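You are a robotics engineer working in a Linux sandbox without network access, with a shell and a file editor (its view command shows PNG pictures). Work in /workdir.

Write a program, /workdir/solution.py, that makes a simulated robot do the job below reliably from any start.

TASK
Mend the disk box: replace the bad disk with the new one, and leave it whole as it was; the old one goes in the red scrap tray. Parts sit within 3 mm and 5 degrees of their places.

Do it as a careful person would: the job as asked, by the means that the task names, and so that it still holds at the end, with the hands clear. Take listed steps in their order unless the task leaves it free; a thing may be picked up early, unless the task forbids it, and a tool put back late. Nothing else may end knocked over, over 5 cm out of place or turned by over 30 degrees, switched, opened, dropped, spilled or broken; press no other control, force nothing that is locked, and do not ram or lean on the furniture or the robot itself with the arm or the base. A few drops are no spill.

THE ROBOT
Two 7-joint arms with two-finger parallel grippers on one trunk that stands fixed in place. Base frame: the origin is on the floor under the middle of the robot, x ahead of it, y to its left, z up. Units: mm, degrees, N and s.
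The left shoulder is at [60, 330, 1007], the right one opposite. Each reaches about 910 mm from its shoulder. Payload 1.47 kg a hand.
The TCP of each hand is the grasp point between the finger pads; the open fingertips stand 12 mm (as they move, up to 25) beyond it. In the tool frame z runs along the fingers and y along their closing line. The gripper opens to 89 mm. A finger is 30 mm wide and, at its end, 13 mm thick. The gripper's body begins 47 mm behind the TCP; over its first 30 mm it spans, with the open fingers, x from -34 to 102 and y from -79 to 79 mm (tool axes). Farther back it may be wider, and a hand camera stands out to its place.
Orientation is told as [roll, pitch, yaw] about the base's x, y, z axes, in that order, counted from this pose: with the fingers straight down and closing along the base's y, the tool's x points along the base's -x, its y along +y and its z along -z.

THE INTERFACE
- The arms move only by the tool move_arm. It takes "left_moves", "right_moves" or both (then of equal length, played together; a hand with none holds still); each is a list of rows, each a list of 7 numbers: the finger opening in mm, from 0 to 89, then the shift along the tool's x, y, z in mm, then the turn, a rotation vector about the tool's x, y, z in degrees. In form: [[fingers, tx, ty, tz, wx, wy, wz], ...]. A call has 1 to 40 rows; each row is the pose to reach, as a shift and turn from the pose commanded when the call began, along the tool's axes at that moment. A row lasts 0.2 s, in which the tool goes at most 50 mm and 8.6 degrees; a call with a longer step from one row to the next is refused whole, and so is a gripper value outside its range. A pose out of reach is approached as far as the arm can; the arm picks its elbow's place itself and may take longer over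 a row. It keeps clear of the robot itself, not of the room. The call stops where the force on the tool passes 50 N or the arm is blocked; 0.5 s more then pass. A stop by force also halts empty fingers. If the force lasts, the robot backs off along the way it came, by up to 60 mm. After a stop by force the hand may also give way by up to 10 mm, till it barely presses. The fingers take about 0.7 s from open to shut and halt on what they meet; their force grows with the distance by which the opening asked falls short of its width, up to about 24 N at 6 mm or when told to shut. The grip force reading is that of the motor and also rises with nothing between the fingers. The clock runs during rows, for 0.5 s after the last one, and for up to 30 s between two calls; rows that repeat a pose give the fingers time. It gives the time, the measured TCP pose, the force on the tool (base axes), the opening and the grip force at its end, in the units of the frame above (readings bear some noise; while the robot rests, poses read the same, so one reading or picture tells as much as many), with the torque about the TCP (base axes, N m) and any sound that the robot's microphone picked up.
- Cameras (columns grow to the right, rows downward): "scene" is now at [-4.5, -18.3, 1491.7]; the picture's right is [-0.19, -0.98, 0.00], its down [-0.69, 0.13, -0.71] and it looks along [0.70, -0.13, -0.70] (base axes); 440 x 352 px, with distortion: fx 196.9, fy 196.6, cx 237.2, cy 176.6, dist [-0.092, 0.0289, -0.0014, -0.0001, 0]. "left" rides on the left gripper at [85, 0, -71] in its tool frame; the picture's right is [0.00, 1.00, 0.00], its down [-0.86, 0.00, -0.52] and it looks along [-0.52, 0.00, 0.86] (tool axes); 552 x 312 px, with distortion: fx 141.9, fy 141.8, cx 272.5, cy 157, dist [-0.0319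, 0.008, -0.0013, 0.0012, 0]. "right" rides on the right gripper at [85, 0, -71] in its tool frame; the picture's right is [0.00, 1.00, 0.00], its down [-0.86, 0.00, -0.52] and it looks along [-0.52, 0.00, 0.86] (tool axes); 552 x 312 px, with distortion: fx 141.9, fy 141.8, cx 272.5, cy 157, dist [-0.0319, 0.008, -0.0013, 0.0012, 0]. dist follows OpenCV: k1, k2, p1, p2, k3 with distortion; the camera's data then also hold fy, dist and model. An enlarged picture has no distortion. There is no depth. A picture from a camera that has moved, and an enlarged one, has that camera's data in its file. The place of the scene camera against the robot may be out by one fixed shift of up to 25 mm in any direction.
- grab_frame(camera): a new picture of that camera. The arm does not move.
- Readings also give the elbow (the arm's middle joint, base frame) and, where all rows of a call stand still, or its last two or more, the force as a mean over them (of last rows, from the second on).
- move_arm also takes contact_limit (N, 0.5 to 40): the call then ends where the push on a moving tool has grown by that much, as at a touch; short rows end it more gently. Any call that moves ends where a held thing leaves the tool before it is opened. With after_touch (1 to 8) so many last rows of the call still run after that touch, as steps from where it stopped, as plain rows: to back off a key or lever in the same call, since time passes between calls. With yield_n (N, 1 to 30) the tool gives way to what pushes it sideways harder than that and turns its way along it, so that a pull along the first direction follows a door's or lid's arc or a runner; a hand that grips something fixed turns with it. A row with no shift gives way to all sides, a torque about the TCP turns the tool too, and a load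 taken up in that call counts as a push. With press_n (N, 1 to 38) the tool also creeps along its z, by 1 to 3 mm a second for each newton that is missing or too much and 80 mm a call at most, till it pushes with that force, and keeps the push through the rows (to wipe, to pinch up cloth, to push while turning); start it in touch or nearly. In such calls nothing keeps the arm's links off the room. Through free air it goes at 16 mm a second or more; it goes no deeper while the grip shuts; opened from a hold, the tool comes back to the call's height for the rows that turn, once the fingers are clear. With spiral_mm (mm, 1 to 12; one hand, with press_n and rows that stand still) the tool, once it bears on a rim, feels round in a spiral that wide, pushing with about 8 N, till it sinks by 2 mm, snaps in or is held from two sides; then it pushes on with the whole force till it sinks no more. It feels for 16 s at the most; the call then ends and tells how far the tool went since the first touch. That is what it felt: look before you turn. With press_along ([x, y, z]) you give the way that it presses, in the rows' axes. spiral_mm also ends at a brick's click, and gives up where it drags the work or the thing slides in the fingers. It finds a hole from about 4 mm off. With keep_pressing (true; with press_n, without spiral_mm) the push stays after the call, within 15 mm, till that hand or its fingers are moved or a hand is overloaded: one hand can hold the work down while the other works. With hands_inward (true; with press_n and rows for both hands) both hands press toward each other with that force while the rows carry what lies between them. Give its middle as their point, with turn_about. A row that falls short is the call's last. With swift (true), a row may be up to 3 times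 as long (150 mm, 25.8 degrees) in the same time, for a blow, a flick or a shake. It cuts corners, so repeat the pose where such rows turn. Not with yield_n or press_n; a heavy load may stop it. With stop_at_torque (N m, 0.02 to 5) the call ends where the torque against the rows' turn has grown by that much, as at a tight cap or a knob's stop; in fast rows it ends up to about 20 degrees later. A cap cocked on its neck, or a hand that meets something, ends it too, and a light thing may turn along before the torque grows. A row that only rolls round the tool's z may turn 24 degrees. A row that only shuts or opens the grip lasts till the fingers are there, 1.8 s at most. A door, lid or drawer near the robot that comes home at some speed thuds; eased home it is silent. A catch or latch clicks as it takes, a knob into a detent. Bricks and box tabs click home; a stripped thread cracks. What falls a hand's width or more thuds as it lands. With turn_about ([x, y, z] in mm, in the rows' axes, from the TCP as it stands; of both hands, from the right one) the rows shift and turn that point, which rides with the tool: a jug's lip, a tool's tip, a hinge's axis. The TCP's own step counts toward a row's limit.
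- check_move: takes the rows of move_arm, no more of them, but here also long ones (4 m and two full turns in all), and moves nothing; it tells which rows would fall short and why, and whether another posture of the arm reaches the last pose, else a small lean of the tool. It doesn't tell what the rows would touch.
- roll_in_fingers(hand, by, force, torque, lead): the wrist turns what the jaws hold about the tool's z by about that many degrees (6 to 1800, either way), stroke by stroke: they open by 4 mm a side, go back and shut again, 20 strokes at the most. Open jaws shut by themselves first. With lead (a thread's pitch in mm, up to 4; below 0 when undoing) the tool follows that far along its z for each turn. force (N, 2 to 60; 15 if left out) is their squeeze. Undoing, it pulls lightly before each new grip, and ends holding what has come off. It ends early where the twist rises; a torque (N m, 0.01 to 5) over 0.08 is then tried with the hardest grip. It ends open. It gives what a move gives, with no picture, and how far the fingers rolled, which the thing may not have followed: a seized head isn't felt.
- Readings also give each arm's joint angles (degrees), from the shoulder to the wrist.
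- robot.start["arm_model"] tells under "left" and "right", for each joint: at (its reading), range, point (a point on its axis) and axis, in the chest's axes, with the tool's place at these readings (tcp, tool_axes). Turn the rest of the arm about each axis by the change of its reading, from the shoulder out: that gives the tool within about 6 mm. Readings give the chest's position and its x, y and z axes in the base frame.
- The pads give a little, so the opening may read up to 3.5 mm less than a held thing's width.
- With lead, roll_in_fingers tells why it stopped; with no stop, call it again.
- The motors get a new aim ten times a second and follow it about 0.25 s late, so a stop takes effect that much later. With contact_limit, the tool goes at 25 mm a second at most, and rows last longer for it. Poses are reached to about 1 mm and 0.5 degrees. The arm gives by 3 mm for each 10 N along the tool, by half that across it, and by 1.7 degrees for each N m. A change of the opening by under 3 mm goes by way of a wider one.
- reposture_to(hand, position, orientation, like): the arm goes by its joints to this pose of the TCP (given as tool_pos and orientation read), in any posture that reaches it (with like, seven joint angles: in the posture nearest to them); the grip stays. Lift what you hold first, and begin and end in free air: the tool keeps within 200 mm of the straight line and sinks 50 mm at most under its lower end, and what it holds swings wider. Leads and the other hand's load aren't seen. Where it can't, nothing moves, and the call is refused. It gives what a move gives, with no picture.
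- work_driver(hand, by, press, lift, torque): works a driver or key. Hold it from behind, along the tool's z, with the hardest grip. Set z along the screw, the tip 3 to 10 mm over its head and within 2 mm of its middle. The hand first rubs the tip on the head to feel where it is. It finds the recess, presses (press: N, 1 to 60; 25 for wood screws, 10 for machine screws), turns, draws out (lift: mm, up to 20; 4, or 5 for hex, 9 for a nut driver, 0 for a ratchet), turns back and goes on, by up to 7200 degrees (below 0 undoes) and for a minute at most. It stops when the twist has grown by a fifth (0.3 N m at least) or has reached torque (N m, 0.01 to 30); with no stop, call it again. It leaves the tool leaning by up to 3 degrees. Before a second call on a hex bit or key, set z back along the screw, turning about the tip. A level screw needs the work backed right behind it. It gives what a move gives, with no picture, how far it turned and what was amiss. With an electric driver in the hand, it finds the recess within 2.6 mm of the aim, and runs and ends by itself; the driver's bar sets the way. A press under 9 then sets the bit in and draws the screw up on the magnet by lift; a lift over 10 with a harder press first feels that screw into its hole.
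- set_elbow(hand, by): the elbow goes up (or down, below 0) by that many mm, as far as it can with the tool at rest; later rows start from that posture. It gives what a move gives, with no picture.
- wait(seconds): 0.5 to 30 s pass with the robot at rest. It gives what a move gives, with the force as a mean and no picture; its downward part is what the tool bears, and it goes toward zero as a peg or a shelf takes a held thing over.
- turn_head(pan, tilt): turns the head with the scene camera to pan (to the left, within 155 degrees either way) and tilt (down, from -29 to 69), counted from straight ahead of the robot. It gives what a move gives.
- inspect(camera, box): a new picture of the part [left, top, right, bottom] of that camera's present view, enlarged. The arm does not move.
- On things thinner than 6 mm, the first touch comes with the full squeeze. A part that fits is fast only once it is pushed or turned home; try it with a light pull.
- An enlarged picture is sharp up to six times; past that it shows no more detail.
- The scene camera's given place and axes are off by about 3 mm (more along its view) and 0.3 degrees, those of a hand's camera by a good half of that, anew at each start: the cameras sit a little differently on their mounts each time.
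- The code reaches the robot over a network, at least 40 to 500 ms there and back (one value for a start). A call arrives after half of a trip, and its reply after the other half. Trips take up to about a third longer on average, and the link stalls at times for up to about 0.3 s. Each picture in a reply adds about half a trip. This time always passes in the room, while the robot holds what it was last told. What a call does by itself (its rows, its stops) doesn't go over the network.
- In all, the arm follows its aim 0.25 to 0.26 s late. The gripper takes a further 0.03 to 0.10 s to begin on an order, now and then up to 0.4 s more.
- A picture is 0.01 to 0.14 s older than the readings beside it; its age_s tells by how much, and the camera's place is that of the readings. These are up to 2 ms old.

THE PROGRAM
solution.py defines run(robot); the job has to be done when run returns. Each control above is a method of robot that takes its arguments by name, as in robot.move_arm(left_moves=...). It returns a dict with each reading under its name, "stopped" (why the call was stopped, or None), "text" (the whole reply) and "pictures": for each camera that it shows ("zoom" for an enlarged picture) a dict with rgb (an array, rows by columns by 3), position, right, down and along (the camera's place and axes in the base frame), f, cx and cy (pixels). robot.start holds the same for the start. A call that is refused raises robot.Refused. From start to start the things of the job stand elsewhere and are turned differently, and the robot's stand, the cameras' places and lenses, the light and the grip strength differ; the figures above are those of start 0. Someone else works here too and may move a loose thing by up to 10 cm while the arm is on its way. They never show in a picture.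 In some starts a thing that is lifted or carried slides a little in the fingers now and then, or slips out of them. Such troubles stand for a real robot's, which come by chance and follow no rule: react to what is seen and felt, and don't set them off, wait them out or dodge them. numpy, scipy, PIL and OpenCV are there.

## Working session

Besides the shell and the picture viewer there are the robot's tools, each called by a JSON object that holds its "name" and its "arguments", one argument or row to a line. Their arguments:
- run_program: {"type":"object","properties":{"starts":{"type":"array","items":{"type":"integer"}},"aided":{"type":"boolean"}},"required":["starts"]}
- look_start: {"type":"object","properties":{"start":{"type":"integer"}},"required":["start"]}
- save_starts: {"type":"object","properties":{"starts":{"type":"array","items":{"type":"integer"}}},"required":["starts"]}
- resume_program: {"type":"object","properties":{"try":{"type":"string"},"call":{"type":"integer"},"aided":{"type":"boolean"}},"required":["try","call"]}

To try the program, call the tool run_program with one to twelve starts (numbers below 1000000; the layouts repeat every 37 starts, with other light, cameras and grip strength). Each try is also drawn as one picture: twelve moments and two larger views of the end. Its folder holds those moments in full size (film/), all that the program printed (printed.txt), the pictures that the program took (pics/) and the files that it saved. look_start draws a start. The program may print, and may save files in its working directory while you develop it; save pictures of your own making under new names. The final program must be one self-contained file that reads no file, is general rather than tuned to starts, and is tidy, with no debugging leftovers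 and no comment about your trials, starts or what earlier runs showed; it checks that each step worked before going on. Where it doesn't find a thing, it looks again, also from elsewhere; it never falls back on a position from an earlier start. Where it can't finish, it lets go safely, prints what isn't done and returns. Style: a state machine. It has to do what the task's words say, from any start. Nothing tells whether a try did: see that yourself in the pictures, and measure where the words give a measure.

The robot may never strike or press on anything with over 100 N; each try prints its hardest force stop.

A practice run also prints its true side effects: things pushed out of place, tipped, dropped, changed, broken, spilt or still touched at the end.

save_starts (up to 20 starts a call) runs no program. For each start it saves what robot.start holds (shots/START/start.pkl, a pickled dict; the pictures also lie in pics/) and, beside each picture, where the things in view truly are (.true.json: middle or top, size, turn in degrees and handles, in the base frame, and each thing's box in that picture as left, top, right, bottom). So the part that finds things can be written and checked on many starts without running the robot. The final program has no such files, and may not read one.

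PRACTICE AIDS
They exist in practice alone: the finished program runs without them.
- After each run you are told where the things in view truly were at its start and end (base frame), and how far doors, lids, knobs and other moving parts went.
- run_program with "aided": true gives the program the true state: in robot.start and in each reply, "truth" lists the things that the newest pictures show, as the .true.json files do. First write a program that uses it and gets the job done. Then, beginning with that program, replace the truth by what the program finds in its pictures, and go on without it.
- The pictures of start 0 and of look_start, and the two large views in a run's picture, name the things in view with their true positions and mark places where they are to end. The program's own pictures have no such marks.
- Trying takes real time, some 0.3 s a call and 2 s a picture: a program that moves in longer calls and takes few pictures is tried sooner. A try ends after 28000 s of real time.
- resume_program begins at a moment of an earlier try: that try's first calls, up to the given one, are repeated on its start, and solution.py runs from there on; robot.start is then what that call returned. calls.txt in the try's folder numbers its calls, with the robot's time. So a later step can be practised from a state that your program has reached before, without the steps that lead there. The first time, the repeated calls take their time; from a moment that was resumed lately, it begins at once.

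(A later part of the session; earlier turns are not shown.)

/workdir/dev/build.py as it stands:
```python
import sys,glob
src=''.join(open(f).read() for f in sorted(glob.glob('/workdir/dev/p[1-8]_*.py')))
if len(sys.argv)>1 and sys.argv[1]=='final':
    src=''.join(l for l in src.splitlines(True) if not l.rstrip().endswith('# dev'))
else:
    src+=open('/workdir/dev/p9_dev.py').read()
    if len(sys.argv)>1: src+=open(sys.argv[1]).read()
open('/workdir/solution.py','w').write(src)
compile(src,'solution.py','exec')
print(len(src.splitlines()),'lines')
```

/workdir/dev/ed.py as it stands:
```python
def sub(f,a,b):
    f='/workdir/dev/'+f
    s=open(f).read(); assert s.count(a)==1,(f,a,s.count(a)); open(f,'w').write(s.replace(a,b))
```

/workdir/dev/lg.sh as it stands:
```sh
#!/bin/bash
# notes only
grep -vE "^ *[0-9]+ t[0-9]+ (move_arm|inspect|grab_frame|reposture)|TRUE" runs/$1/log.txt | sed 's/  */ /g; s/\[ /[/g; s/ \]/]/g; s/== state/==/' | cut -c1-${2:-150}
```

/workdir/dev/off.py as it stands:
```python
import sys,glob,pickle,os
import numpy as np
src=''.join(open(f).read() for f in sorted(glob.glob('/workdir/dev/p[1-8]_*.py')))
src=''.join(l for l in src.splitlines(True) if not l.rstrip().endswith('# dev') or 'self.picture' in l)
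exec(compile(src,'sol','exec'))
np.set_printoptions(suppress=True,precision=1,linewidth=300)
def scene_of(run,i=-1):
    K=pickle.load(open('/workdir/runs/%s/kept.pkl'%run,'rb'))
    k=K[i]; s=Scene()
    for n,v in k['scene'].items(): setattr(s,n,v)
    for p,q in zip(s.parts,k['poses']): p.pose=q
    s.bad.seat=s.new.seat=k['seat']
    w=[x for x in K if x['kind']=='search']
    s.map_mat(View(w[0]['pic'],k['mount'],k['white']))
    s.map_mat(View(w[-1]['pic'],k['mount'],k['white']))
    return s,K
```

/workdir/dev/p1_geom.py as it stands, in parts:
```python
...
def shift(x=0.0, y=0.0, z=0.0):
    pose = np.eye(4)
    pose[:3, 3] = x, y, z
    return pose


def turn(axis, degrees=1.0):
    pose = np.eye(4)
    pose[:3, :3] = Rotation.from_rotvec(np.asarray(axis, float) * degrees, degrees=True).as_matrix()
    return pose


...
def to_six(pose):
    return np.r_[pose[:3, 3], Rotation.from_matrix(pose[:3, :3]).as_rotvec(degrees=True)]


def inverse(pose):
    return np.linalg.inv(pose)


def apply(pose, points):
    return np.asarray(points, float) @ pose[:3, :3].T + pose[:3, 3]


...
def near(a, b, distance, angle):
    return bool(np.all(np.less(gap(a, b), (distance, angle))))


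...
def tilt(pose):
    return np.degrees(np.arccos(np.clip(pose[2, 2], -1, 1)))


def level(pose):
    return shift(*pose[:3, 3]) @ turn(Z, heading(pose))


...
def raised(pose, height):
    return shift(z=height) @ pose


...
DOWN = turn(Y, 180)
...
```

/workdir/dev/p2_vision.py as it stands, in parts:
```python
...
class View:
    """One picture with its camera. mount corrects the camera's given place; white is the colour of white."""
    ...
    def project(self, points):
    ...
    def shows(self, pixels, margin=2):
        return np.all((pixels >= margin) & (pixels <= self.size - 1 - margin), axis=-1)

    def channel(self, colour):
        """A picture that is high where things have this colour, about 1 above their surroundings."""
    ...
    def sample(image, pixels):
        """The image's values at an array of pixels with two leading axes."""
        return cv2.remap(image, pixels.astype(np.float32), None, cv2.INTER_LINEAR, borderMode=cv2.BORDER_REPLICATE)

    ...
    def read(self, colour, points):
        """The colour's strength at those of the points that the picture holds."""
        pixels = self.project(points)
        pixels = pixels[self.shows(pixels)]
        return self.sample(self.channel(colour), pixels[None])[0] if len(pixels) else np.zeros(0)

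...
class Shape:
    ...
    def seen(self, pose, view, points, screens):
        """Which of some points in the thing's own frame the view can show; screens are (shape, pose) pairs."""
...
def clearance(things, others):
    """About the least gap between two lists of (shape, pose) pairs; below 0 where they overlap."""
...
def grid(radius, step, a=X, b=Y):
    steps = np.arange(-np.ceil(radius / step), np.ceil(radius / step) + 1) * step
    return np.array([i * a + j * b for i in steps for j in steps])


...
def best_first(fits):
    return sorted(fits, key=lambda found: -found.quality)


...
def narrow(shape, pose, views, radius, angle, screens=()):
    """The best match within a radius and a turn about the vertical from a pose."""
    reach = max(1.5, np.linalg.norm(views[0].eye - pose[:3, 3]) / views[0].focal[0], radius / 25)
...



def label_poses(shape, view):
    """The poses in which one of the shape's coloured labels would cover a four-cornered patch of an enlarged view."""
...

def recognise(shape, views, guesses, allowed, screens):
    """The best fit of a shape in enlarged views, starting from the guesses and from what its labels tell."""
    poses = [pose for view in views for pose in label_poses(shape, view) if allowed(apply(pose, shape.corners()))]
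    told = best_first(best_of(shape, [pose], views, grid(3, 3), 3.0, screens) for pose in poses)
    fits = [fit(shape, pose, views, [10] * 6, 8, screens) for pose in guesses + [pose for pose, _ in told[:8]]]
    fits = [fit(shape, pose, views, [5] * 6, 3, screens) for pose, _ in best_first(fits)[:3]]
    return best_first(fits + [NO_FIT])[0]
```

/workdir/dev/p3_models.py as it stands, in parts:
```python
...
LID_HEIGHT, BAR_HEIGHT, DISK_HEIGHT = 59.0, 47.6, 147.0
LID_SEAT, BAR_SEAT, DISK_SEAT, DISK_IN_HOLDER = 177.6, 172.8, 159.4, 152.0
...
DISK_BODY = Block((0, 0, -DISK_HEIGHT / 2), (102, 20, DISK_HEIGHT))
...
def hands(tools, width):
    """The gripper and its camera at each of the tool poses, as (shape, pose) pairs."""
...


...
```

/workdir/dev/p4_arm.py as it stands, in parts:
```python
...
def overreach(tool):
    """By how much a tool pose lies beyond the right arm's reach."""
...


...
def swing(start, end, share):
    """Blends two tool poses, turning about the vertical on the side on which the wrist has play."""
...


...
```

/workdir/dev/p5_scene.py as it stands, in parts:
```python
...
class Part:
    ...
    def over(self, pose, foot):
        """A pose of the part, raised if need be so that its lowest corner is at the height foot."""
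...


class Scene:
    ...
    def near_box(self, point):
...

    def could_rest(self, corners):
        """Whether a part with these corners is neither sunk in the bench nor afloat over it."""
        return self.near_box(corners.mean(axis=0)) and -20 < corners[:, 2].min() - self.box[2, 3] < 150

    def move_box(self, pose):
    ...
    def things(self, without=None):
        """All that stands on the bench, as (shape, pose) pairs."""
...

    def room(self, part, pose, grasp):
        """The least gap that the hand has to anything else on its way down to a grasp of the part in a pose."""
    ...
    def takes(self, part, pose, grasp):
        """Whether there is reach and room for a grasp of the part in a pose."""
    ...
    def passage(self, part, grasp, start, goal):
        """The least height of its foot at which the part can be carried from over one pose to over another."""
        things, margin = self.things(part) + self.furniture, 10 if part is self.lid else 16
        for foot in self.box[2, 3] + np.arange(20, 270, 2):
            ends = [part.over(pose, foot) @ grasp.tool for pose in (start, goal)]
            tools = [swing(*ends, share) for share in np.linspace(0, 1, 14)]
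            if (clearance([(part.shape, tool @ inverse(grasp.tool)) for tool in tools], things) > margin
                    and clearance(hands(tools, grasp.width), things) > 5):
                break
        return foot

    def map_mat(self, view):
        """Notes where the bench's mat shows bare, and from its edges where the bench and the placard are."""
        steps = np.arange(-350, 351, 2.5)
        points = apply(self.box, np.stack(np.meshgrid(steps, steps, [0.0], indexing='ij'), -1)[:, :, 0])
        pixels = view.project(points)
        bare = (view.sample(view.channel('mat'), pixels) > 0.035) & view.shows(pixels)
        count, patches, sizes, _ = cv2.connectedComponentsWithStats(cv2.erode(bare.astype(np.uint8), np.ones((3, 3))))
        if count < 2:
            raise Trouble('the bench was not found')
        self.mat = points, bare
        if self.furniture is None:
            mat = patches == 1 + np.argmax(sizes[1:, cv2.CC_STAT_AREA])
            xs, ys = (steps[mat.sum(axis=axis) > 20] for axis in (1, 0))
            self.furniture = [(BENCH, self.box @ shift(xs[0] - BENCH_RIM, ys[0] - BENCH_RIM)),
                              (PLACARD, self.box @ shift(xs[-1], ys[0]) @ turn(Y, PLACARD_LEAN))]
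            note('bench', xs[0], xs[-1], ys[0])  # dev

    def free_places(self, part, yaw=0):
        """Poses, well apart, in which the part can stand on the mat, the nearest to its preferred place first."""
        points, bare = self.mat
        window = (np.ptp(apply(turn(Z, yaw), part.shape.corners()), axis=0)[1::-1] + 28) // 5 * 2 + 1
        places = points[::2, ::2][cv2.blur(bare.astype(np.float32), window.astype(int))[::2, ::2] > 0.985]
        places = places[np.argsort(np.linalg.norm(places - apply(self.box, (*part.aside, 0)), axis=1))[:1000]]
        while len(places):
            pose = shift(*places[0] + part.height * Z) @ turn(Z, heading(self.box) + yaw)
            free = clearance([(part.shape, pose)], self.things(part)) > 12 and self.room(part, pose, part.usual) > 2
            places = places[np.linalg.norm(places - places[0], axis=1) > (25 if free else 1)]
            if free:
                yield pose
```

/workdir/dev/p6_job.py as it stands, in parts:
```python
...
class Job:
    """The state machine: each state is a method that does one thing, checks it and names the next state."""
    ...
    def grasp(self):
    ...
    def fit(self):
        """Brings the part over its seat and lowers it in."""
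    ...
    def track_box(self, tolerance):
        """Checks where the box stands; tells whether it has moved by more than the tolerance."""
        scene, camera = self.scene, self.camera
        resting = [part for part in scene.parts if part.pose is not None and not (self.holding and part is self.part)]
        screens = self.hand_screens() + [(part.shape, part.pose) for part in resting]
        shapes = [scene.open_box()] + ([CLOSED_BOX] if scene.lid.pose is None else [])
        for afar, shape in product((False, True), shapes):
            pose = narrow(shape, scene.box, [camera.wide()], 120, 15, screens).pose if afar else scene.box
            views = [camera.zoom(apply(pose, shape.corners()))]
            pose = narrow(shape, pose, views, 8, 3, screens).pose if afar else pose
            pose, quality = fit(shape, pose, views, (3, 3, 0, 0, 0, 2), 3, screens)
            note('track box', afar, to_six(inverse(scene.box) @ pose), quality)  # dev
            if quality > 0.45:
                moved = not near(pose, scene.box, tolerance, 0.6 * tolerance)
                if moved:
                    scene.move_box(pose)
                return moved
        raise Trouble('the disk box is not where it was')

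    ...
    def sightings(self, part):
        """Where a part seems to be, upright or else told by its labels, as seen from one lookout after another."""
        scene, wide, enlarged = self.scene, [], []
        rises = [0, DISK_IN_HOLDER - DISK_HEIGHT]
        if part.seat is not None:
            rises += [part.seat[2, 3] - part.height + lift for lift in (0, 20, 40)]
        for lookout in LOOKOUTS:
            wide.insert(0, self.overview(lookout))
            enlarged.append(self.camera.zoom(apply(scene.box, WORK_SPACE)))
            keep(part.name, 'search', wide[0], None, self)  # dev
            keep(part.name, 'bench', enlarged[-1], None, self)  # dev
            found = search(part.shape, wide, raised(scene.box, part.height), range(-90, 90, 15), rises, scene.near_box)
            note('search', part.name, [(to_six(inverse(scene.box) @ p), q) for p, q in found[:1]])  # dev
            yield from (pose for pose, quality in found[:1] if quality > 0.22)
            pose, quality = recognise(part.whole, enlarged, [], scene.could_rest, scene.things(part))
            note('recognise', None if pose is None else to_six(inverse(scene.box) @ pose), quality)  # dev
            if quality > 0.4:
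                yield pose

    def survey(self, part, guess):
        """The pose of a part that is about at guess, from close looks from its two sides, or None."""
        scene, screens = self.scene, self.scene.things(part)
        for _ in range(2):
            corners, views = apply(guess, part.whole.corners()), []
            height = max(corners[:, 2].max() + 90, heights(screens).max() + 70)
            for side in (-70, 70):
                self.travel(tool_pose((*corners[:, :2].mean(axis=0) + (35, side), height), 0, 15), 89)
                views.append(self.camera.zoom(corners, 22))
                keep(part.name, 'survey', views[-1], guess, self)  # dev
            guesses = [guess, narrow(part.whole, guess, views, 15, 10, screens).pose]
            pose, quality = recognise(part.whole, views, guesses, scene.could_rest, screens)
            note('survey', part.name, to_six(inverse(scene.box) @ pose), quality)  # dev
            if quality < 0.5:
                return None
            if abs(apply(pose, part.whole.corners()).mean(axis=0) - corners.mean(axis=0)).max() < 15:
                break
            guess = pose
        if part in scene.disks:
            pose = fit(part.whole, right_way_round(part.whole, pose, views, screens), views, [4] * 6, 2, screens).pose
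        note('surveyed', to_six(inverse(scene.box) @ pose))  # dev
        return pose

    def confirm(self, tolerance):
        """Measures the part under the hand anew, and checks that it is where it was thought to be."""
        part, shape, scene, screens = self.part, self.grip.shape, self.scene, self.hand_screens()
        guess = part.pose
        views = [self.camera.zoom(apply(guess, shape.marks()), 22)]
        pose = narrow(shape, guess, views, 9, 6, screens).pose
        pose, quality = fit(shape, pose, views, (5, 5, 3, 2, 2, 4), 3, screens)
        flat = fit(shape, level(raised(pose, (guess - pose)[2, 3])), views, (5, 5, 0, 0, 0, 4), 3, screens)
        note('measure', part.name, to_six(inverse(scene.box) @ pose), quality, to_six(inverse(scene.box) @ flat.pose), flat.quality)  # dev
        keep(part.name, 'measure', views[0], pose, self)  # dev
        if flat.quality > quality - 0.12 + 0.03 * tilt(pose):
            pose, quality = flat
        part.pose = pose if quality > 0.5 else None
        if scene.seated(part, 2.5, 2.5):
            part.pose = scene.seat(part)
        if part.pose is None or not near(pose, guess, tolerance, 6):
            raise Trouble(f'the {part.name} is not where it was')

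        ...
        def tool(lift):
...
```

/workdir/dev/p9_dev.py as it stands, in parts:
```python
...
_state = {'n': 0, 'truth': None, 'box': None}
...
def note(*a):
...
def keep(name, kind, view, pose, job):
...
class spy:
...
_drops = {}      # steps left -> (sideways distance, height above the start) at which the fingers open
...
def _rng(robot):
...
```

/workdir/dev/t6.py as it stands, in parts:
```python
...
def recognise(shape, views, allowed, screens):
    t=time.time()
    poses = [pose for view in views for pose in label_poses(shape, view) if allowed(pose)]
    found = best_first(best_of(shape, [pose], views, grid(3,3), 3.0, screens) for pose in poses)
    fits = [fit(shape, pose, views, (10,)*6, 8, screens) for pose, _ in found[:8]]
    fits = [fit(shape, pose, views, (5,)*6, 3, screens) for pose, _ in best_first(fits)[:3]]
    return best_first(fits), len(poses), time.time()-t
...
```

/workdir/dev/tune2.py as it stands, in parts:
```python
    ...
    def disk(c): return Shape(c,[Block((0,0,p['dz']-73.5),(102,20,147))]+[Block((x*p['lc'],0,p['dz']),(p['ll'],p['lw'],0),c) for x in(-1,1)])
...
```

```bash
cd /workdir; f() { sed -E 's/move_arm //; s/ +/ /g; s/stopped in row ([0-9]+).*(heard.*)/STOP\1 \2/; s/stopped in row ([0-9]+).*/STOP\1/' | cut -c1-190; }; grep -B7 -m1 "fell short of its aim" runs/023_start232/log.txt | f; echo; dev/lg.sh 023_start259 150 | awk '/FORCED DROP new/{p=1} p{print}' | grep -v "^ ==\|check_move\|track box" | head -60; grep -c check_move runs/023_start259/log.txt; grep "TRUE new" runs/023_start259/log.txt | tail -2
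```

```text
 TRUE orange clamp bar [657.0, 65.0, 764.0] yaw -90.0 tilt 0
 == state lift clamp bar
209 t461 n5 cl25 [656.7, 65.9, 816.3] [0.1, -0.2, -90.2] F[0.0, -0.1, -1.1] w22.0 j[23, 69, 31, 37, -30, 78, -47] 
 TRUE orange clamp bar [657.0, 65.0, 777.0] yaw -90.0 tilt 1
 level 176.00 162.84
210 t465 n17 [654.4, 63.6, 889.7] [0.4, 0.3, -90.1] F[0.6, 1.7, -1.0] w22.0 j[29, 65, 14, 29, -13, 85, -53] right hand out of reach, approached as far as the arm can: row 9 (row 9: the arm i
 TRUE orange clamp bar [655.0, 63.0, 850.0] yaw -90.0 tilt 0
 TROUBLE the arm fell short of its aim

 FORCED DROP new disk [-0.2 -0. 79.2]
 TROUBLE the part slipped out of the fingers
 search new disk (([-66.2 117.4 199.4 0. 0. 79.], 0.22))
 recognise [-80. 158.8 14.2 70.4 -65.8 -72.5] 0.77
 survey new disk [152.1 156.1 16.3 68.5 69.3 67.4] 0.77
 survey new disk [152.8 156.5 14.1 69.8 69.3 68.2] 0.35
 search new disk (([-16.2 125.3 159.4 0. 0. -73.], 0.14))
 recognise [-79.2 159.7 11.7 71.4 -65.7 -73.1] 0.80
 survey new disk [151.7 156.8 16.5 68.8 69.5 67.9] 0.77
 survey new disk [-71.9 165.2 6.6 67.4 -65. -72.5] 0.71
 surveyed [-71.9 165.1 7. -64.6 -66.8 70.3]
 room -73.54 goal [-0. -24. 159.4 0. 0. -0.]
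 rescue 6 0
 TROUBLE the new disk lies where the fingers cannot take it
 search new disk (([-66.6 118.7 199.4 0. 0. 79.], 0.21))
 recognise [-80.1 159. 14.1 70.5 -65.7 -72.6] 0.69
 survey new disk [152.2 156.3 16. 68.6 69.4 67.4] 0.78
 survey new disk [-72.4 164.7 5.7 69.1 -65.4 -72.3] 0.73
 surveyed [-72.5 165.1 4.7 -64.8 -69. 68.4]
 room -78.66 goal [-0. -24. 159.4 0. 0. -0.]
 rescue 6 0
 TROUBLE the new disk lies where the fingers cannot take it
 search new disk (([-50.8 186. 147. 0. 0. 28.], 0.22))
 recognise [71.4 -103. 150.4 166.4 -26.8 -43.2] 0.54
 survey new disk [141.6 -135.6 137.6 -0.3 48.7 -0.8] 0.71
 survey new disk [141.2 -135.1 138.6 -0.1 48.7 -0.4] 0.73
 surveyed [141.2 -135.1 138.6 -0.1 48.7 -0.4]
 room -44.67 goal [-0. -24. 159.4 0. 0. -0.]
 rescue 6 30
 grip [-42.4 0. -49. 0. -60. 0.] goal [0. 300. 147. 0. 0. -0.]
 measure new disk [142.3 -134.2 136.3 1.1 50.9 0.8] 0.74 [136.5 -133.3 138.6 0. 0. 1.] 0.11
 measure new disk [150.2 -134.5 137.7 1.1 51.5 0.9] 0.88 [146.1 -128.8 136.3 0. 0. 10.8] 0.07
 TROUBLE the new disk is not where it was
 room -54.32 goal [-0. -24. 159.4 0. 0. -0.]
 rescue 6 29
 grip [-38.6 0. -59.5 0. -70. 0.] goal [-5. 300. 147. 0. 0. -0.]
 measure new disk [143.4 -134.4 134.1 0.2 54.3 0.8] 0.72 [137.1 -136.8 137.7 0. 0. -1.5] 0.16
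 measure new disk [136. -134.5 130.2 0.6 54. 0.8] 0.83 [133.2 -139.7 134.1 0. 0. -3.6] 0.15
 TROUBLE the new disk is not where it was
4
        TRUE new disk [725.0, -315.0, 832.0] yaw -90.0 tilt 0
        TRUE new disk [760.0, -315.0, 831.0] yaw -90.0 tilt 49
```

```bash
cd /workdir/dev; cat > t11.py <<'EOF'
from off import *
ims=[]
for run in ('023_start259','023_start232','022_start119'):
    s,K=scene_of(run)
    w=[x for x in K if x['kind']=='search'][0]
    v=View(w['pic'],w['mount'],K[-1]['white'])
    s.map_mat(v)
    pts,bare=s.mat
    px=v.project(pts)
    top=np.clip(v.sample(v.rgb,px),0,255).astype(np.uint8)
    m=top.copy(); m[~bare]=m[~bare]//4
    ims.append(np.vstack([top[::-1,::-1][70:240],m[::-1,::-1][70:240]]))
im=np.hstack(ims)
cv2.imwrite('/workdir/pics/mat.png',cv2.resize(im,None,fx=1.8,fy=1.8)[:,:,::-1])
EOF
python3 t11.py
```

```text
(no output)
```

View /workdir/pics/mat.png

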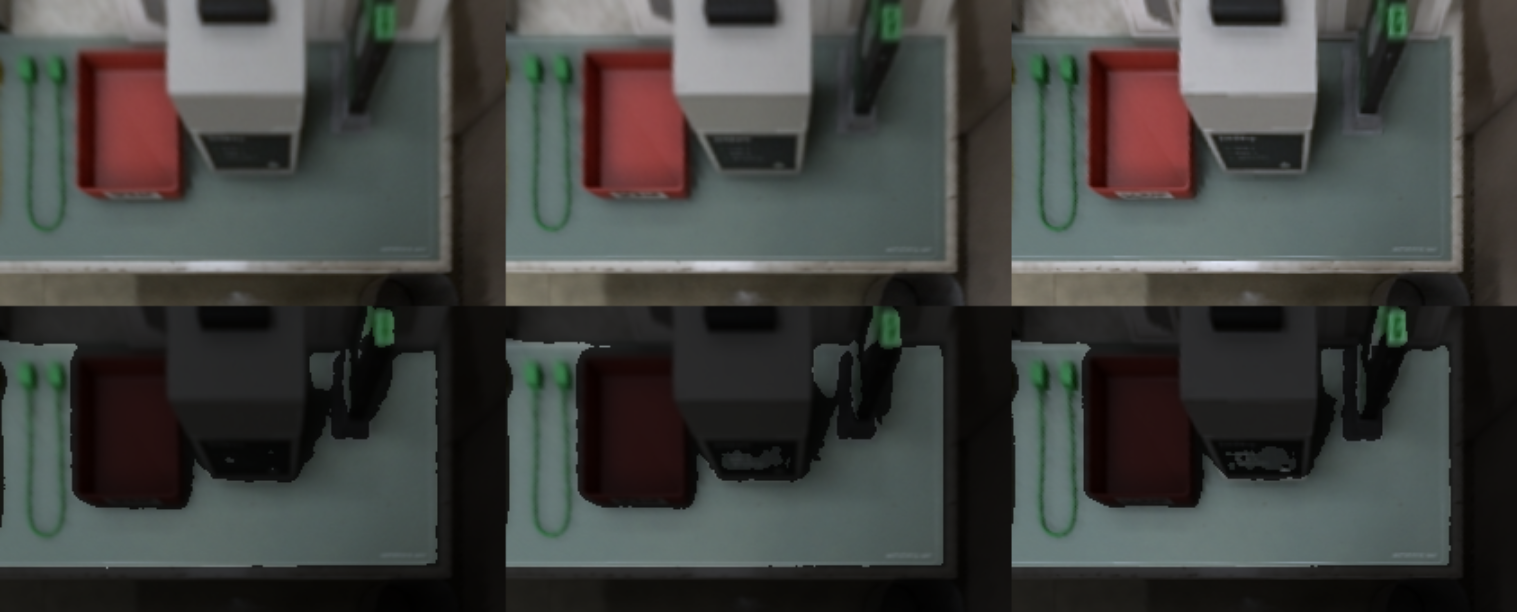

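```bash
cd /workdir/dev; python3 - <<'EOF'
from ed import sub
sub('p5_scene.py','''        bare = (view.sample(view.channel('mat'), pixels) > 0.035) & view.shows(pixels)
''','''        mat, green = (view.sample(view.channel(colour), pixels) for colour in ('mat', 'board'))
        bare = (mat > 0.035) & (green < np.median(green[mat > 0.035]) + 0.1) & view.shows(pixels)
''')
sub('p5_scene.py','''    def could_rest(self, corners):
        """Whether a part with these corners is neither sunk in the bench nor afloat over it."""
        return self.near_box(corners.mean(axis=0)) and -20 < corners[:, 2].min() - self.box[2, 3] < 150
''','''    def could_rest(self, part, pose):
        """Whether a part in a pose is neither sunk in the bench, nor afloat over it, nor in the other disk."""
        corners = apply(pose, part.whole.corners())
        others = [(disk.whole, disk.pose) for disk in self.disks if disk is not part and disk.pose is not None]
        return (self.near_box(corners.mean(axis=0)) and -20 < corners[:, 2].min() - self.box[2, 3] < 150
                and not (others and clearance([(part.whole, pose)], others) < -8))
''')
sub('p5_scene.py','''            free = clearance([(part.shape, pose)], self.things(part)) > 12 and self.room(part, pose, part.usual) > 2
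''','''            free = (overreach(part.over(pose, self.box[2, 3] + 150) @ part.usual.tool) < 0
                    and clearance([(part.shape, pose)], self.things(part)) > 12 and self.takes(part, pose, part.usual))
''')
sub('p2_vision.py','''    poses = [pose for view in views for pose in label_poses(shape, view) if allowed(apply(pose, shape.corners()))]
''','''    poses = [pose for view in views for pose in label_poses(shape, view) if allowed(pose)]
''')
sub('p2_vision.py','''    fits = [fit(shape, pose, views, [5] * 6, 3, screens) for pose, _ in best_first(fits)[:3]]
''','''    fits = best_first(found for found in fits if allowed(found.pose) and labelled(shape, found.pose, views, screens))
    fits = [fit(shape, pose, views, [5] * 6, 3, screens) for pose, _ in fits[:3]]
''')
sub('p2_vision.py','''def recognise(shape''','''def labelled(shape, pose, views, screens):
    """Whether those of the shape's red or green labels that face the views are seen to have their colour."""
    colours = []
    for label, view in product([block for block in shape.blocks if block.colour in ('red', 'green')], views):
        points = label.middle + grid(0.4, 0.1, *np.diag(label.size)[np.array(label.size) > 0])
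        colours.extend(view.read(label.colour, apply(pose, points[shape.seen(pose, view, points, screens)])))
    return not colours or np.mean(np.array(colours) > 0.25) > 0.2


def recognise(shape''')
sub('p6_job.py','''recognise(part.whole, enlarged, [], scene.could_rest, scene.things(part))''','''recognise(part.whole, enlarged, [], partial(scene.could_rest, part), scene.things(part))''')
sub('p6_job.py','''recognise(part.whole, views, guesses, scene.could_rest, screens)''','''recognise(part.whole, views, guesses, partial(scene.could_rest, part), screens)''')
sub('p6_job.py','''to_six(inverse(scene.box) @ pose), quality)  # dev
            if quality < 0.5:''','''None if pose is None else to_six(inverse(scene.box) @ pose), quality)  # dev
            if quality < 0.5:''')
sub('p6_job.py','''        pose = narrow(shape, guess, views, 9, 6, screens).pose
        pose, quality = fit(shape, pose, views, (5, 5, 3, 2, 2, 4), 3, screens)
        flat = fit(shape, level(raised(pose, (guess - pose)[2, 3])), views, (5, 5, 0, 0, 0, 4), 3, screens)
        note('measure', part.name, to_six(inverse(scene.box) @ pose), quality, to_six(inverse(scene.box) @ flat.pose), flat.quality)  # dev
        keep(part.name, 'measure', views[0], pose, self)  # dev
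        if flat.quality > quality - 0.12 + 0.03 * tilt(pose):
            pose, quality = flat
''','''        if shape is part.shape:
            pose = narrow(shape, guess, views, 9, 6, screens).pose
            pose, quality = fit(shape, pose, views, (5, 5, 3, 2, 2, 4), 3, screens)
            flat = fit(shape, level(raised(pose, (guess - pose)[2, 3])), views, (5, 5, 0, 0, 0, 4), 3, screens)
            note('measure', part.name, to_six(inverse(scene.box) @ pose), quality, to_six(inverse(scene.box) @ flat.pose), flat.quality)  # dev
            if flat.quality > quality - 0.12 + 0.03 * tilt(pose):
                pose, quality = flat
        else:
            pose, quality = fit(shape, guess, views, (0.5, 2, 0.5, 0.5, 0.3, 0.5), 2.5, screens)
            note('measure edge-on', part.name, to_six(inverse(scene.box) @ pose), quality)  # dev
        keep(part.name, 'measure', views[0], pose, self)  # dev
''')
EOF
cat > t12.py <<'EOF'
from off import *
import time
# identity and label fractions on kept survey / bench pictures
def frac(shape,pose,views,screens):
    colours=[]
    for label, view in product([b for b in shape.blocks if b.colour in ('red','green')], views):
        points = label.middle + grid(0.4, 0.1, *np.diag(label.size)[np.array(label.size) > 0])
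        colours.extend(view.read(label.colour, apply(pose, points[shape.seen(pose, view, points, screens)])))
    return len(colours), round(float(np.mean(np.array(colours)>0.25)),2) if colours else None
for run in sys.argv[1:]:
    s,K=scene_of(run)
    i=0
    while i<len(K):
        k=K[i]
        if k['kind'] in('survey','bench') and 'disk' in k['name']:
            ks=K[i:i+2] if k['kind']=='survey' else [k]
            i+=len(ks)-1
            for p,q in zip(s.parts,k['poses']): p.pose=q
            part=s.new if k['name']=='new disk' else s.bad
            s.tray=k['scene'].get('tray'); s.holder=k['scene'].get('holder'); s.bad.seat=s.new.seat=k['seat']
            views=[View(x['pic'],x['mount'],x['white']) for x in ks]
            scr=s.things(part)
            g=[] if k['pose'] is None else [k['pose'],narrow(part.whole,k['pose'],views,15,10,scr).pose]
            pose,q=recognise(part.whole,views,g,partial(s.could_rest,part),scr)
            t=[x for x in (k['truth'] or []) if x['name']==k['name']]
            print(run[4:],k['n'],k['kind'],k['name'],None if pose is None else (apply(pose,DISK_BODY.middle).round().tolist(),round(tilt(pose)),round(q,2),frac(part.whole,pose,views,scr)),'true',[(x['centre'],x['tilt']) for x in t[:1]])
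        i+=1
EOF
python3 t12.py 023_start259 021_start224 2>&1 | cut -c1-170; python3 t11.py
```

```text
start259 14 bench new disk ([625.0, 133.0, 903.0], 64, np.float64(0.31), (243, 0.29)) true [([725.0, -315.0, 818.0], 0)]
start259 16 survey new disk ([725.0, -315.0, 819.0], 0, np.float64(0.66), (486, 0.98)) true [([725.0, -315.0, 818.0], 0)]
start259 138 bench bad disk ([653.0, -206.0, 846.0], 4, np.float64(0.41), (279, 0.63)) true [([675.0, -204.0, 825.0], 0)]
start259 140 survey bad disk ([675.0, -204.0, 825.0], 0, np.float64(0.93), (486, 0.98)) true [([675.0, -204.0, 825.0], 0)]
start259 171 survey bad disk ([668.0, -22.0, 756.0], 89, np.float64(0.7), (486, 1.0)) true [([669.0, -22.0, 754.0], 90)]
start259 191 bench new disk ([746.0, -313.0, 841.0], 49, np.float64(0.6), (81, 1.0)) true [([760.0, -315.0, 831.0], 49)]
start259 193 survey new disk ([588.0, 15.0, 878.0], 90, np.float64(0.29), (162, 0.6)) true [([760.0, -315.0, 831.0], 49)]
start259 197 survey new disk ([612.0, -9.0, 887.0], 98, np.float64(0.28), (130, 0.66)) true [([760.0, -315.0, 831.0], 49)]
start259 203 bench new disk ([626.0, 173.0, 920.0], 83, np.float64(0.6), (81, 0.89)) true [([760.0, -315.0, 831.0], 49)]
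start259 205 survey new disk ([586.0, 14.0, 882.0], 92, np.float64(0.31), (162, 0.58)) true [([760.0, -315.0, 831.0], 49)]
start259 209 survey new disk ([612.0, -7.0, 888.0], 98, np.float64(0.3), (120, 0.71)) true [([760.0, -315.0, 831.0], 49)]
start259 221 bench new disk ([780.0, -282.0, 961.0], 143, np.float64(0.53), (81, 1.0)) true [([760.0, -315.0, 831.0], 49)]
start259 223 survey new disk ([588.0, 15.0, 879.0], 90, np.float64(0.3), (162, 0.59)) true [([760.0, -315.0, 831.0], 49)]
start259 227 survey new disk ([612.0, -9.0, 885.0], 97, np.float64(0.3), (141, 0.64)) true [([760.0, -315.0, 831.0], 49)]
start259 239 bench new disk ([782.0, -281.0, 954.0], 151, np.float64(0.54), (81, 0.81)) true [([760.0, -315.0, 831.0], 49)]
start259 241 survey new disk ([761.0, -316.0, 829.0], 49, np.float64(0.71), (486, 0.8)) true [([760.0, -315.0, 831.0], 49)]
start259 245 survey new disk ([760.0, -315.0, 830.0], 49, np.float64(0.73), (486, 0.94)) true [([760.0, -315.0, 831.0], 49)]
start224 14 bench new disk ([726.0, -366.0, 818.0], 2, np.float64(0.61), (243, 1.0)) true [([725.0, -365.0, 818.0], 0)]
start224 16 survey new disk ([725.0, -366.0, 817.0], 1, np.float64(0.7), (486, 0.96)) true [([725.0, -365.0, 818.0], 0)]
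start224 82 bench new disk ([674.0, 139.0, 853.0], 62, np.float64(0.33), (243, 0.26)) true [([719.0, -368.0, 828.0], 6)]
start224 84 survey new disk ([718.0, -369.0, 827.0], 6, np.float64(0.82), (486, 1.0)) true [([719.0, -368.0, 828.0], 6)]
start224 88 survey new disk ([719.0, -368.0, 827.0], 6, np.float64(0.81), (486, 0.95)) true [([719.0, -368.0, 828.0], 6)]
start224 116 bench new disk ([686.0, 121.0, 844.0], 74, np.float64(0.34), (243, 0.29)) true [([719.0, -367.0, 828.0], 6)]
start224 118 survey new disk ([719.0, -368.0, 828.0], 6, np.float64(0.82), (486, 1.0)) true [([719.0, -367.0, 828.0], 6)]
start224 122 survey new disk ([719.0, -368.0, 828.0], 6, np.float64(0.83), (486, 0.95)) true [([719.0, -367.0, 828.0], 6)]
start224 149 bench new disk ([647.0, -361.0, 808.0], 128, np.float64(0.35), (0, None)) true [([719.0, -367.0, 827.0], 6)]
start224 151 survey new disk ([719.0, -368.0, 827.0], 6, np.float64(0.83), (486, 0.98)) true [([719.0, -367.0, 827.0], 6)]
start224 155 survey new disk ([719.0, -368.0, 826.0], 6, np.float64(0.81), (486, 0.95)) true [([719.0, -367.0, 827.0], 6)]
start224 181 bench new disk ([728.0, -367.0, 820.0], 3, np.float64(0.73), (243, 1.0)) true [([725.0, -365.0, 818.0], 0)]
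start224 183 survey new disk ([725.0, -366.0, 818.0], 0, np.float64(0.86), (486, 0.97)) true [([725.0, -365.0, 818.0], 0)]
start224 204 bench new disk ([730.0, -367.0, 817.0], 3, np.float64(0.73), (243, 1.0)) true [([725.0, -365.0, 818.0], 0)]
start224 206 survey new disk ([725.0, -366.0, 818.0], 0, np.float64(0.82), (486, 0.96)) true [([725.0, -365.0, 818.0], 0)]
start224 228 bench new disk ([660.0, 85.0, 858.0], 65, np.float64(0.34), (243, 0.28)) true [([690.0, -366.0, 831.0], 47)]
start224 230 survey new disk ([690.0, -366.0, 830.0], 47, np.float64(0.75), (486, 1.0)) true [([690.0, -366.0, 831.0], 47)]
start224 234 survey new disk ([689.0, -366.0, 831.0], 47, np.float64(0.85), (486, 0.99)) true [([690.0, -366.0, 831.0], 47)]
start224 289 bench new disk ([712.0, -456.0, 810.0], 0, np.float64(0.78), (243, 1.0)) true [([711.0, -454.0, 813.0], 0)]
start224 291 survey new disk ([710.0, -454.0, 813.0], 0, np.float64(0.72), (486, 0.96)) true [([711.0, -454.0, 813.0], 0)]
```

View /workdir/pics/mat.png

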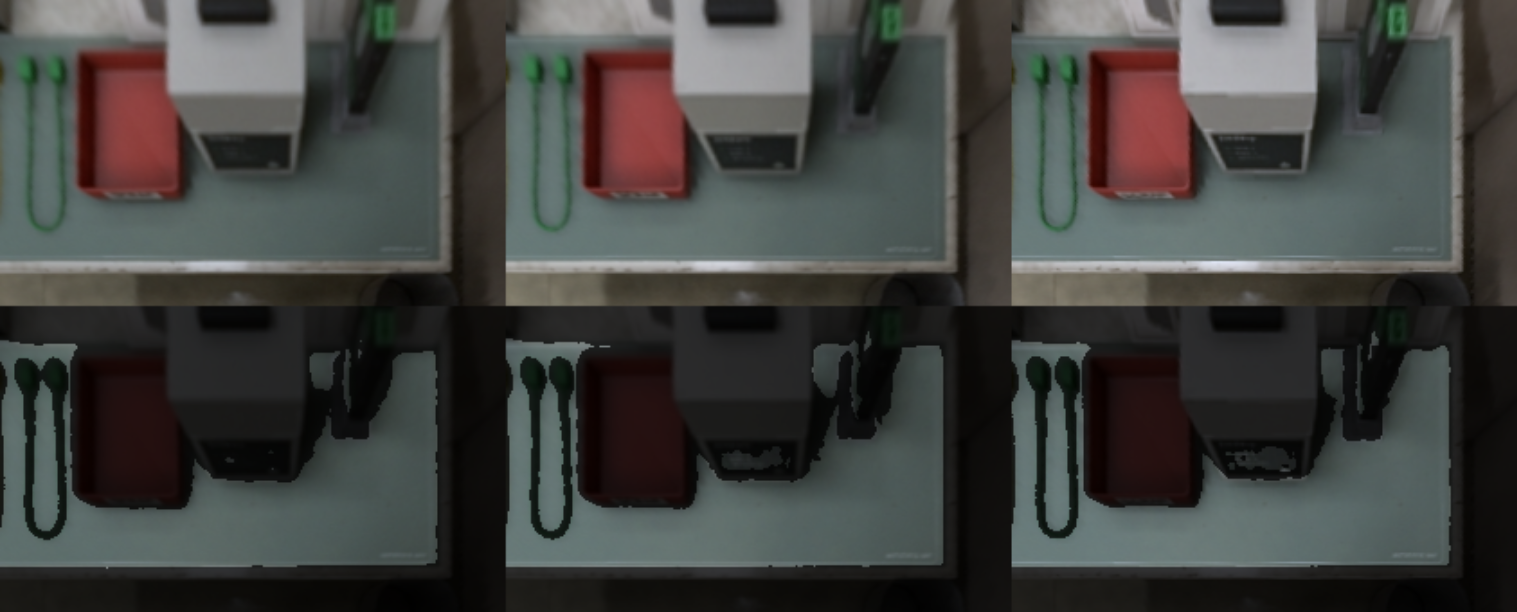

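```bash
cd /workdir/dev; python3 - <<'EOF'
from ed import sub
sub('p2_vision.py','''    """Whether those of the shape's red or green labels that face the views are seen to have their colour."""
    colours = []
    for label, view in product([block for block in shape.blocks if block.colour in ('red', 'green')], views):
''','''    """Whether the shape's red or green labels, if it has any, are seen to have their colour."""
    labels, colours = [block for block in shape.blocks if block.colour in ('red', 'green')], []
    for label, view in product(labels, views):
''')
sub('p2_vision.py','''    return not colours or np.mean(np.array(colours) > 0.25) > 0.2
''','''    return not labels or np.sum(np.array(colours) > 0.25) > 0.45 * len(colours)
''')
sub('p5_scene.py','''        for foot in self.box[2, 3] + np.arange(20, 270, 2):
            ends = [part.over(pose, foot) @ grasp.tool for pose in (start, goal)]
            tools = [swing(*ends, share) for share in np.linspace(0, 1, 14)]
            if (clearance([(part.shape, tool @ inverse(grasp.tool)) for tool in tools], things) > margin
                    and clearance(hands(tools, grasp.width), things) > 5):
                break
        return foot
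''','''        foot = self.box[2, 3] + 20
        while foot < self.box[2, 3] + 270:
            ends = [part.over(pose, foot) @ grasp.tool for pose in (start, goal)]
            tools = [swing(*ends, share) for share in np.linspace(0, 1, 14)]
            lack = max(margin - clearance([(part.shape, tool @ inverse(grasp.tool)) for tool in tools], things),
                       5 - clearance(hands(tools, grasp.width), things))
            if lack < 0:
                break
            foot += lack + 0.5
        return foot
''')
EOF
cat > t13.py <<'EOF'
from off import *
import time
for run in ('023_start259','021_start223','023_start232'):
  s,K=scene_of(run)
  part=s.new
  s.lid.pose=s.box@shift(-105,-150,LID_HEIGHT); s.bar.pose=s.box@shift(-150,0,BAR_HEIGHT); s.bad.pose=None
  w=[x for x in K if x['kind']=='search'][0]; s.map_mat(View(w['pic'],w['mount'],K[-1]['white']))
  places=[p for yaw in (0,20,-20) for p in islice(s.free_places(part,yaw),6)]
  print(run,s.box[:2,3],[tuple(int(v) for v in to_six(inverse(s.box)@q)[[0,1,5]]) for q in places])
  for c,t in (((15,91),-47),((38,78),-69),((85,91),49),((62,78),69),((80,93),35),((66,92),20)):
    t0=time.time()
    part.pose=s.box@shift(c[0],-135,c[1])@turn(Y,t)@shift(z=73.5)
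    gs=[g for g in part.grasps if s.takes(part,part.pose,g)]
    gs.sort(key=lambda grasp: -min(tilt(part.pose @ grasp.tool), tilt(grasp.tool)) // 15)
    ok=[]
    for g,q in product(gs,places):
        if s.takes(part,q,g):
            foot=s.passage(part,g,part.pose,q)
            way=[p@g.tool for p in (part.pose,part.over(part.pose,foot),part.over(q,foot),q)]
            if max(map(overreach,way))<-3: ok.append((to_six(g.tool@DOWN).round().astype(int).tolist(),tuple(int(v) for v in to_six(inverse(s.box)@q)[[0,1,5]])))
    print('  tilt',t,len(gs),len(ok),ok[:2],'%.0fs'%(time.time()-t0))
EOF
python3 t13.py
```

```text
023_start259 [ 674.9 -179.8] [(30, -219, 0)]
  tilt -47 57 23 [([-11, 0, -22, 0, 10, 0], (30, -219, 0)), ([-11, 0, -22, -16, 0, -179], (30, -219, 0))] 4s
  tilt -69 38 0 [] 1s
  tilt 49 32 5 [([-42, 0, -49, 90, 0, -156], (30, -219, 0)), ([-32, 0, -32, 90, 0, -156], (30, -219, 0))] 1s
  tilt 69 26 1 [([-32, 0, -41, 103, 0, -147], (30, -219, 0))] 1s
  tilt 35 34 13 [([-37, 0, -30, 0, -40, 0], (30, -219, 0)), ([-37, 0, -30, 62, 0, -169], (30, -219, 0))] 2s
  tilt 20 35 23 [([-19, 0, -22, 0, -20, 0], (30, -219, 0)), ([-19, 0, -22, 31, 0, -177], (30, -219, 0))] 3s
021_start223 [ 724.7 -230.1] [(30, -220, 0), (55, -224, 0), (5, -234, 0), (-24, -234, 0), (-54, -234, 0), (-84, -235, 0)]
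  tilt -47 51 117 [([0, 0, -15, 0, 20, 0], (-84, -235, 0)), ([0, 0, -15, -31, 0, -177], (-84, -235, 0))] 25s
  tilt -69 30 0 [] 0s
  tilt 49 26 32 [([-42, 0, -49, 0, -60, 0], (-54, -234, 0)), ([-42, 0, -49, 0, -60, 0], (-84, -235, 0))] 5s
  tilt 69 20 4 [([-27, 0, -48, 116, 0, -138], (-54, -234, 0)), ([-27, 0, -48, 116, 0, -138], (-84, -235, 0))] 2s
  tilt 35 28 70 [([-42, 0, -39, 0, -50, 0], (-54, -234, 0)), ([-42, 0, -39, 0, -50, 0], (-84, -235, 0))] 12s
  tilt 20 28 122 [([-29, 0, -24, 0, -30, 0], (30, -220, 0)), ([-29, 0, -24, 0, -30, 0], (55, -224, 0))] 15s
023_start232 [ 675.  -280.1] [(30, -220, 0), (55, -220, 0)]
  tilt -47 57 34 [([-31, 0, -18, 0, 10, 0], (30, -220, 0)), ([-31, 0, -18, -16, 0, -179], (30, -220, 0))] 6s
  tilt -69 36 0 [] 1s
  tilt 49 32 10 [([-42, 0, -49, 90, 0, -156], (30, -220, 0)), ([-42, 0, -49, 90, 0, -156], (55, -220, 0))] 2s
  tilt 69 26 1 [([-32, 0, -41, 103, 0, -147], (30, -220, 0))] 1s
  tilt 35 32 27 [([-37, 0, -30, 0, -40, 0], (30, -220, 0)), ([-37, 0, -30, 0, -40, 0], (55, -220, 0))] 3s
  tilt 20 34 47 [([-19, 0, -22, 0, -20, 0], (30, -220, 0)), ([-19, 0, -22, 0, -20, 0], (55, -220, 0))] 5s
```

```bash
cd /workdir/dev; cat > x_drop.py <<'EOF'


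class DropJob(Job):
    """Drops the new disk over the holder until it rests askew, then lets the job go on."""
    count, crowd = 0, True

    def plan(self):
        scene = self.scene
        if self.part is scene.new and scene.new.pose is not None:
            if near(scene.new.pose, raised(scene.holder, DISK_IN_HOLDER), 5, 3):
                self.count += 1
                if self.count <= 4:
                    _drops[len(self.steps)] = (0, self.rng.uniform(70, 138))
                self.tries = 0
        state = Job.plan(self)
        if state == 'grasp' and len(self.steps) == 2 and self.crowd:
            self.crowd = False
            scene.bar.grasps = scene.bar.grasps[1:][::int(self.rng.choice([1, -1]))]
            return 'plan_rescue'
        if len(self.steps) == 1: raise SystemExit
        return state


def run(robot):
    robot = spy(robot)
    job = _state['job'] = DropJob(robot)
    job.rng = _rng(robot)
    job.crowd = job.rng.random() < 0.5
    try:
        job.run()
    except SystemExit:
        print('all but the lid')
EOF
python3 build.py x_drop.py
```

```text
1530 lines
```

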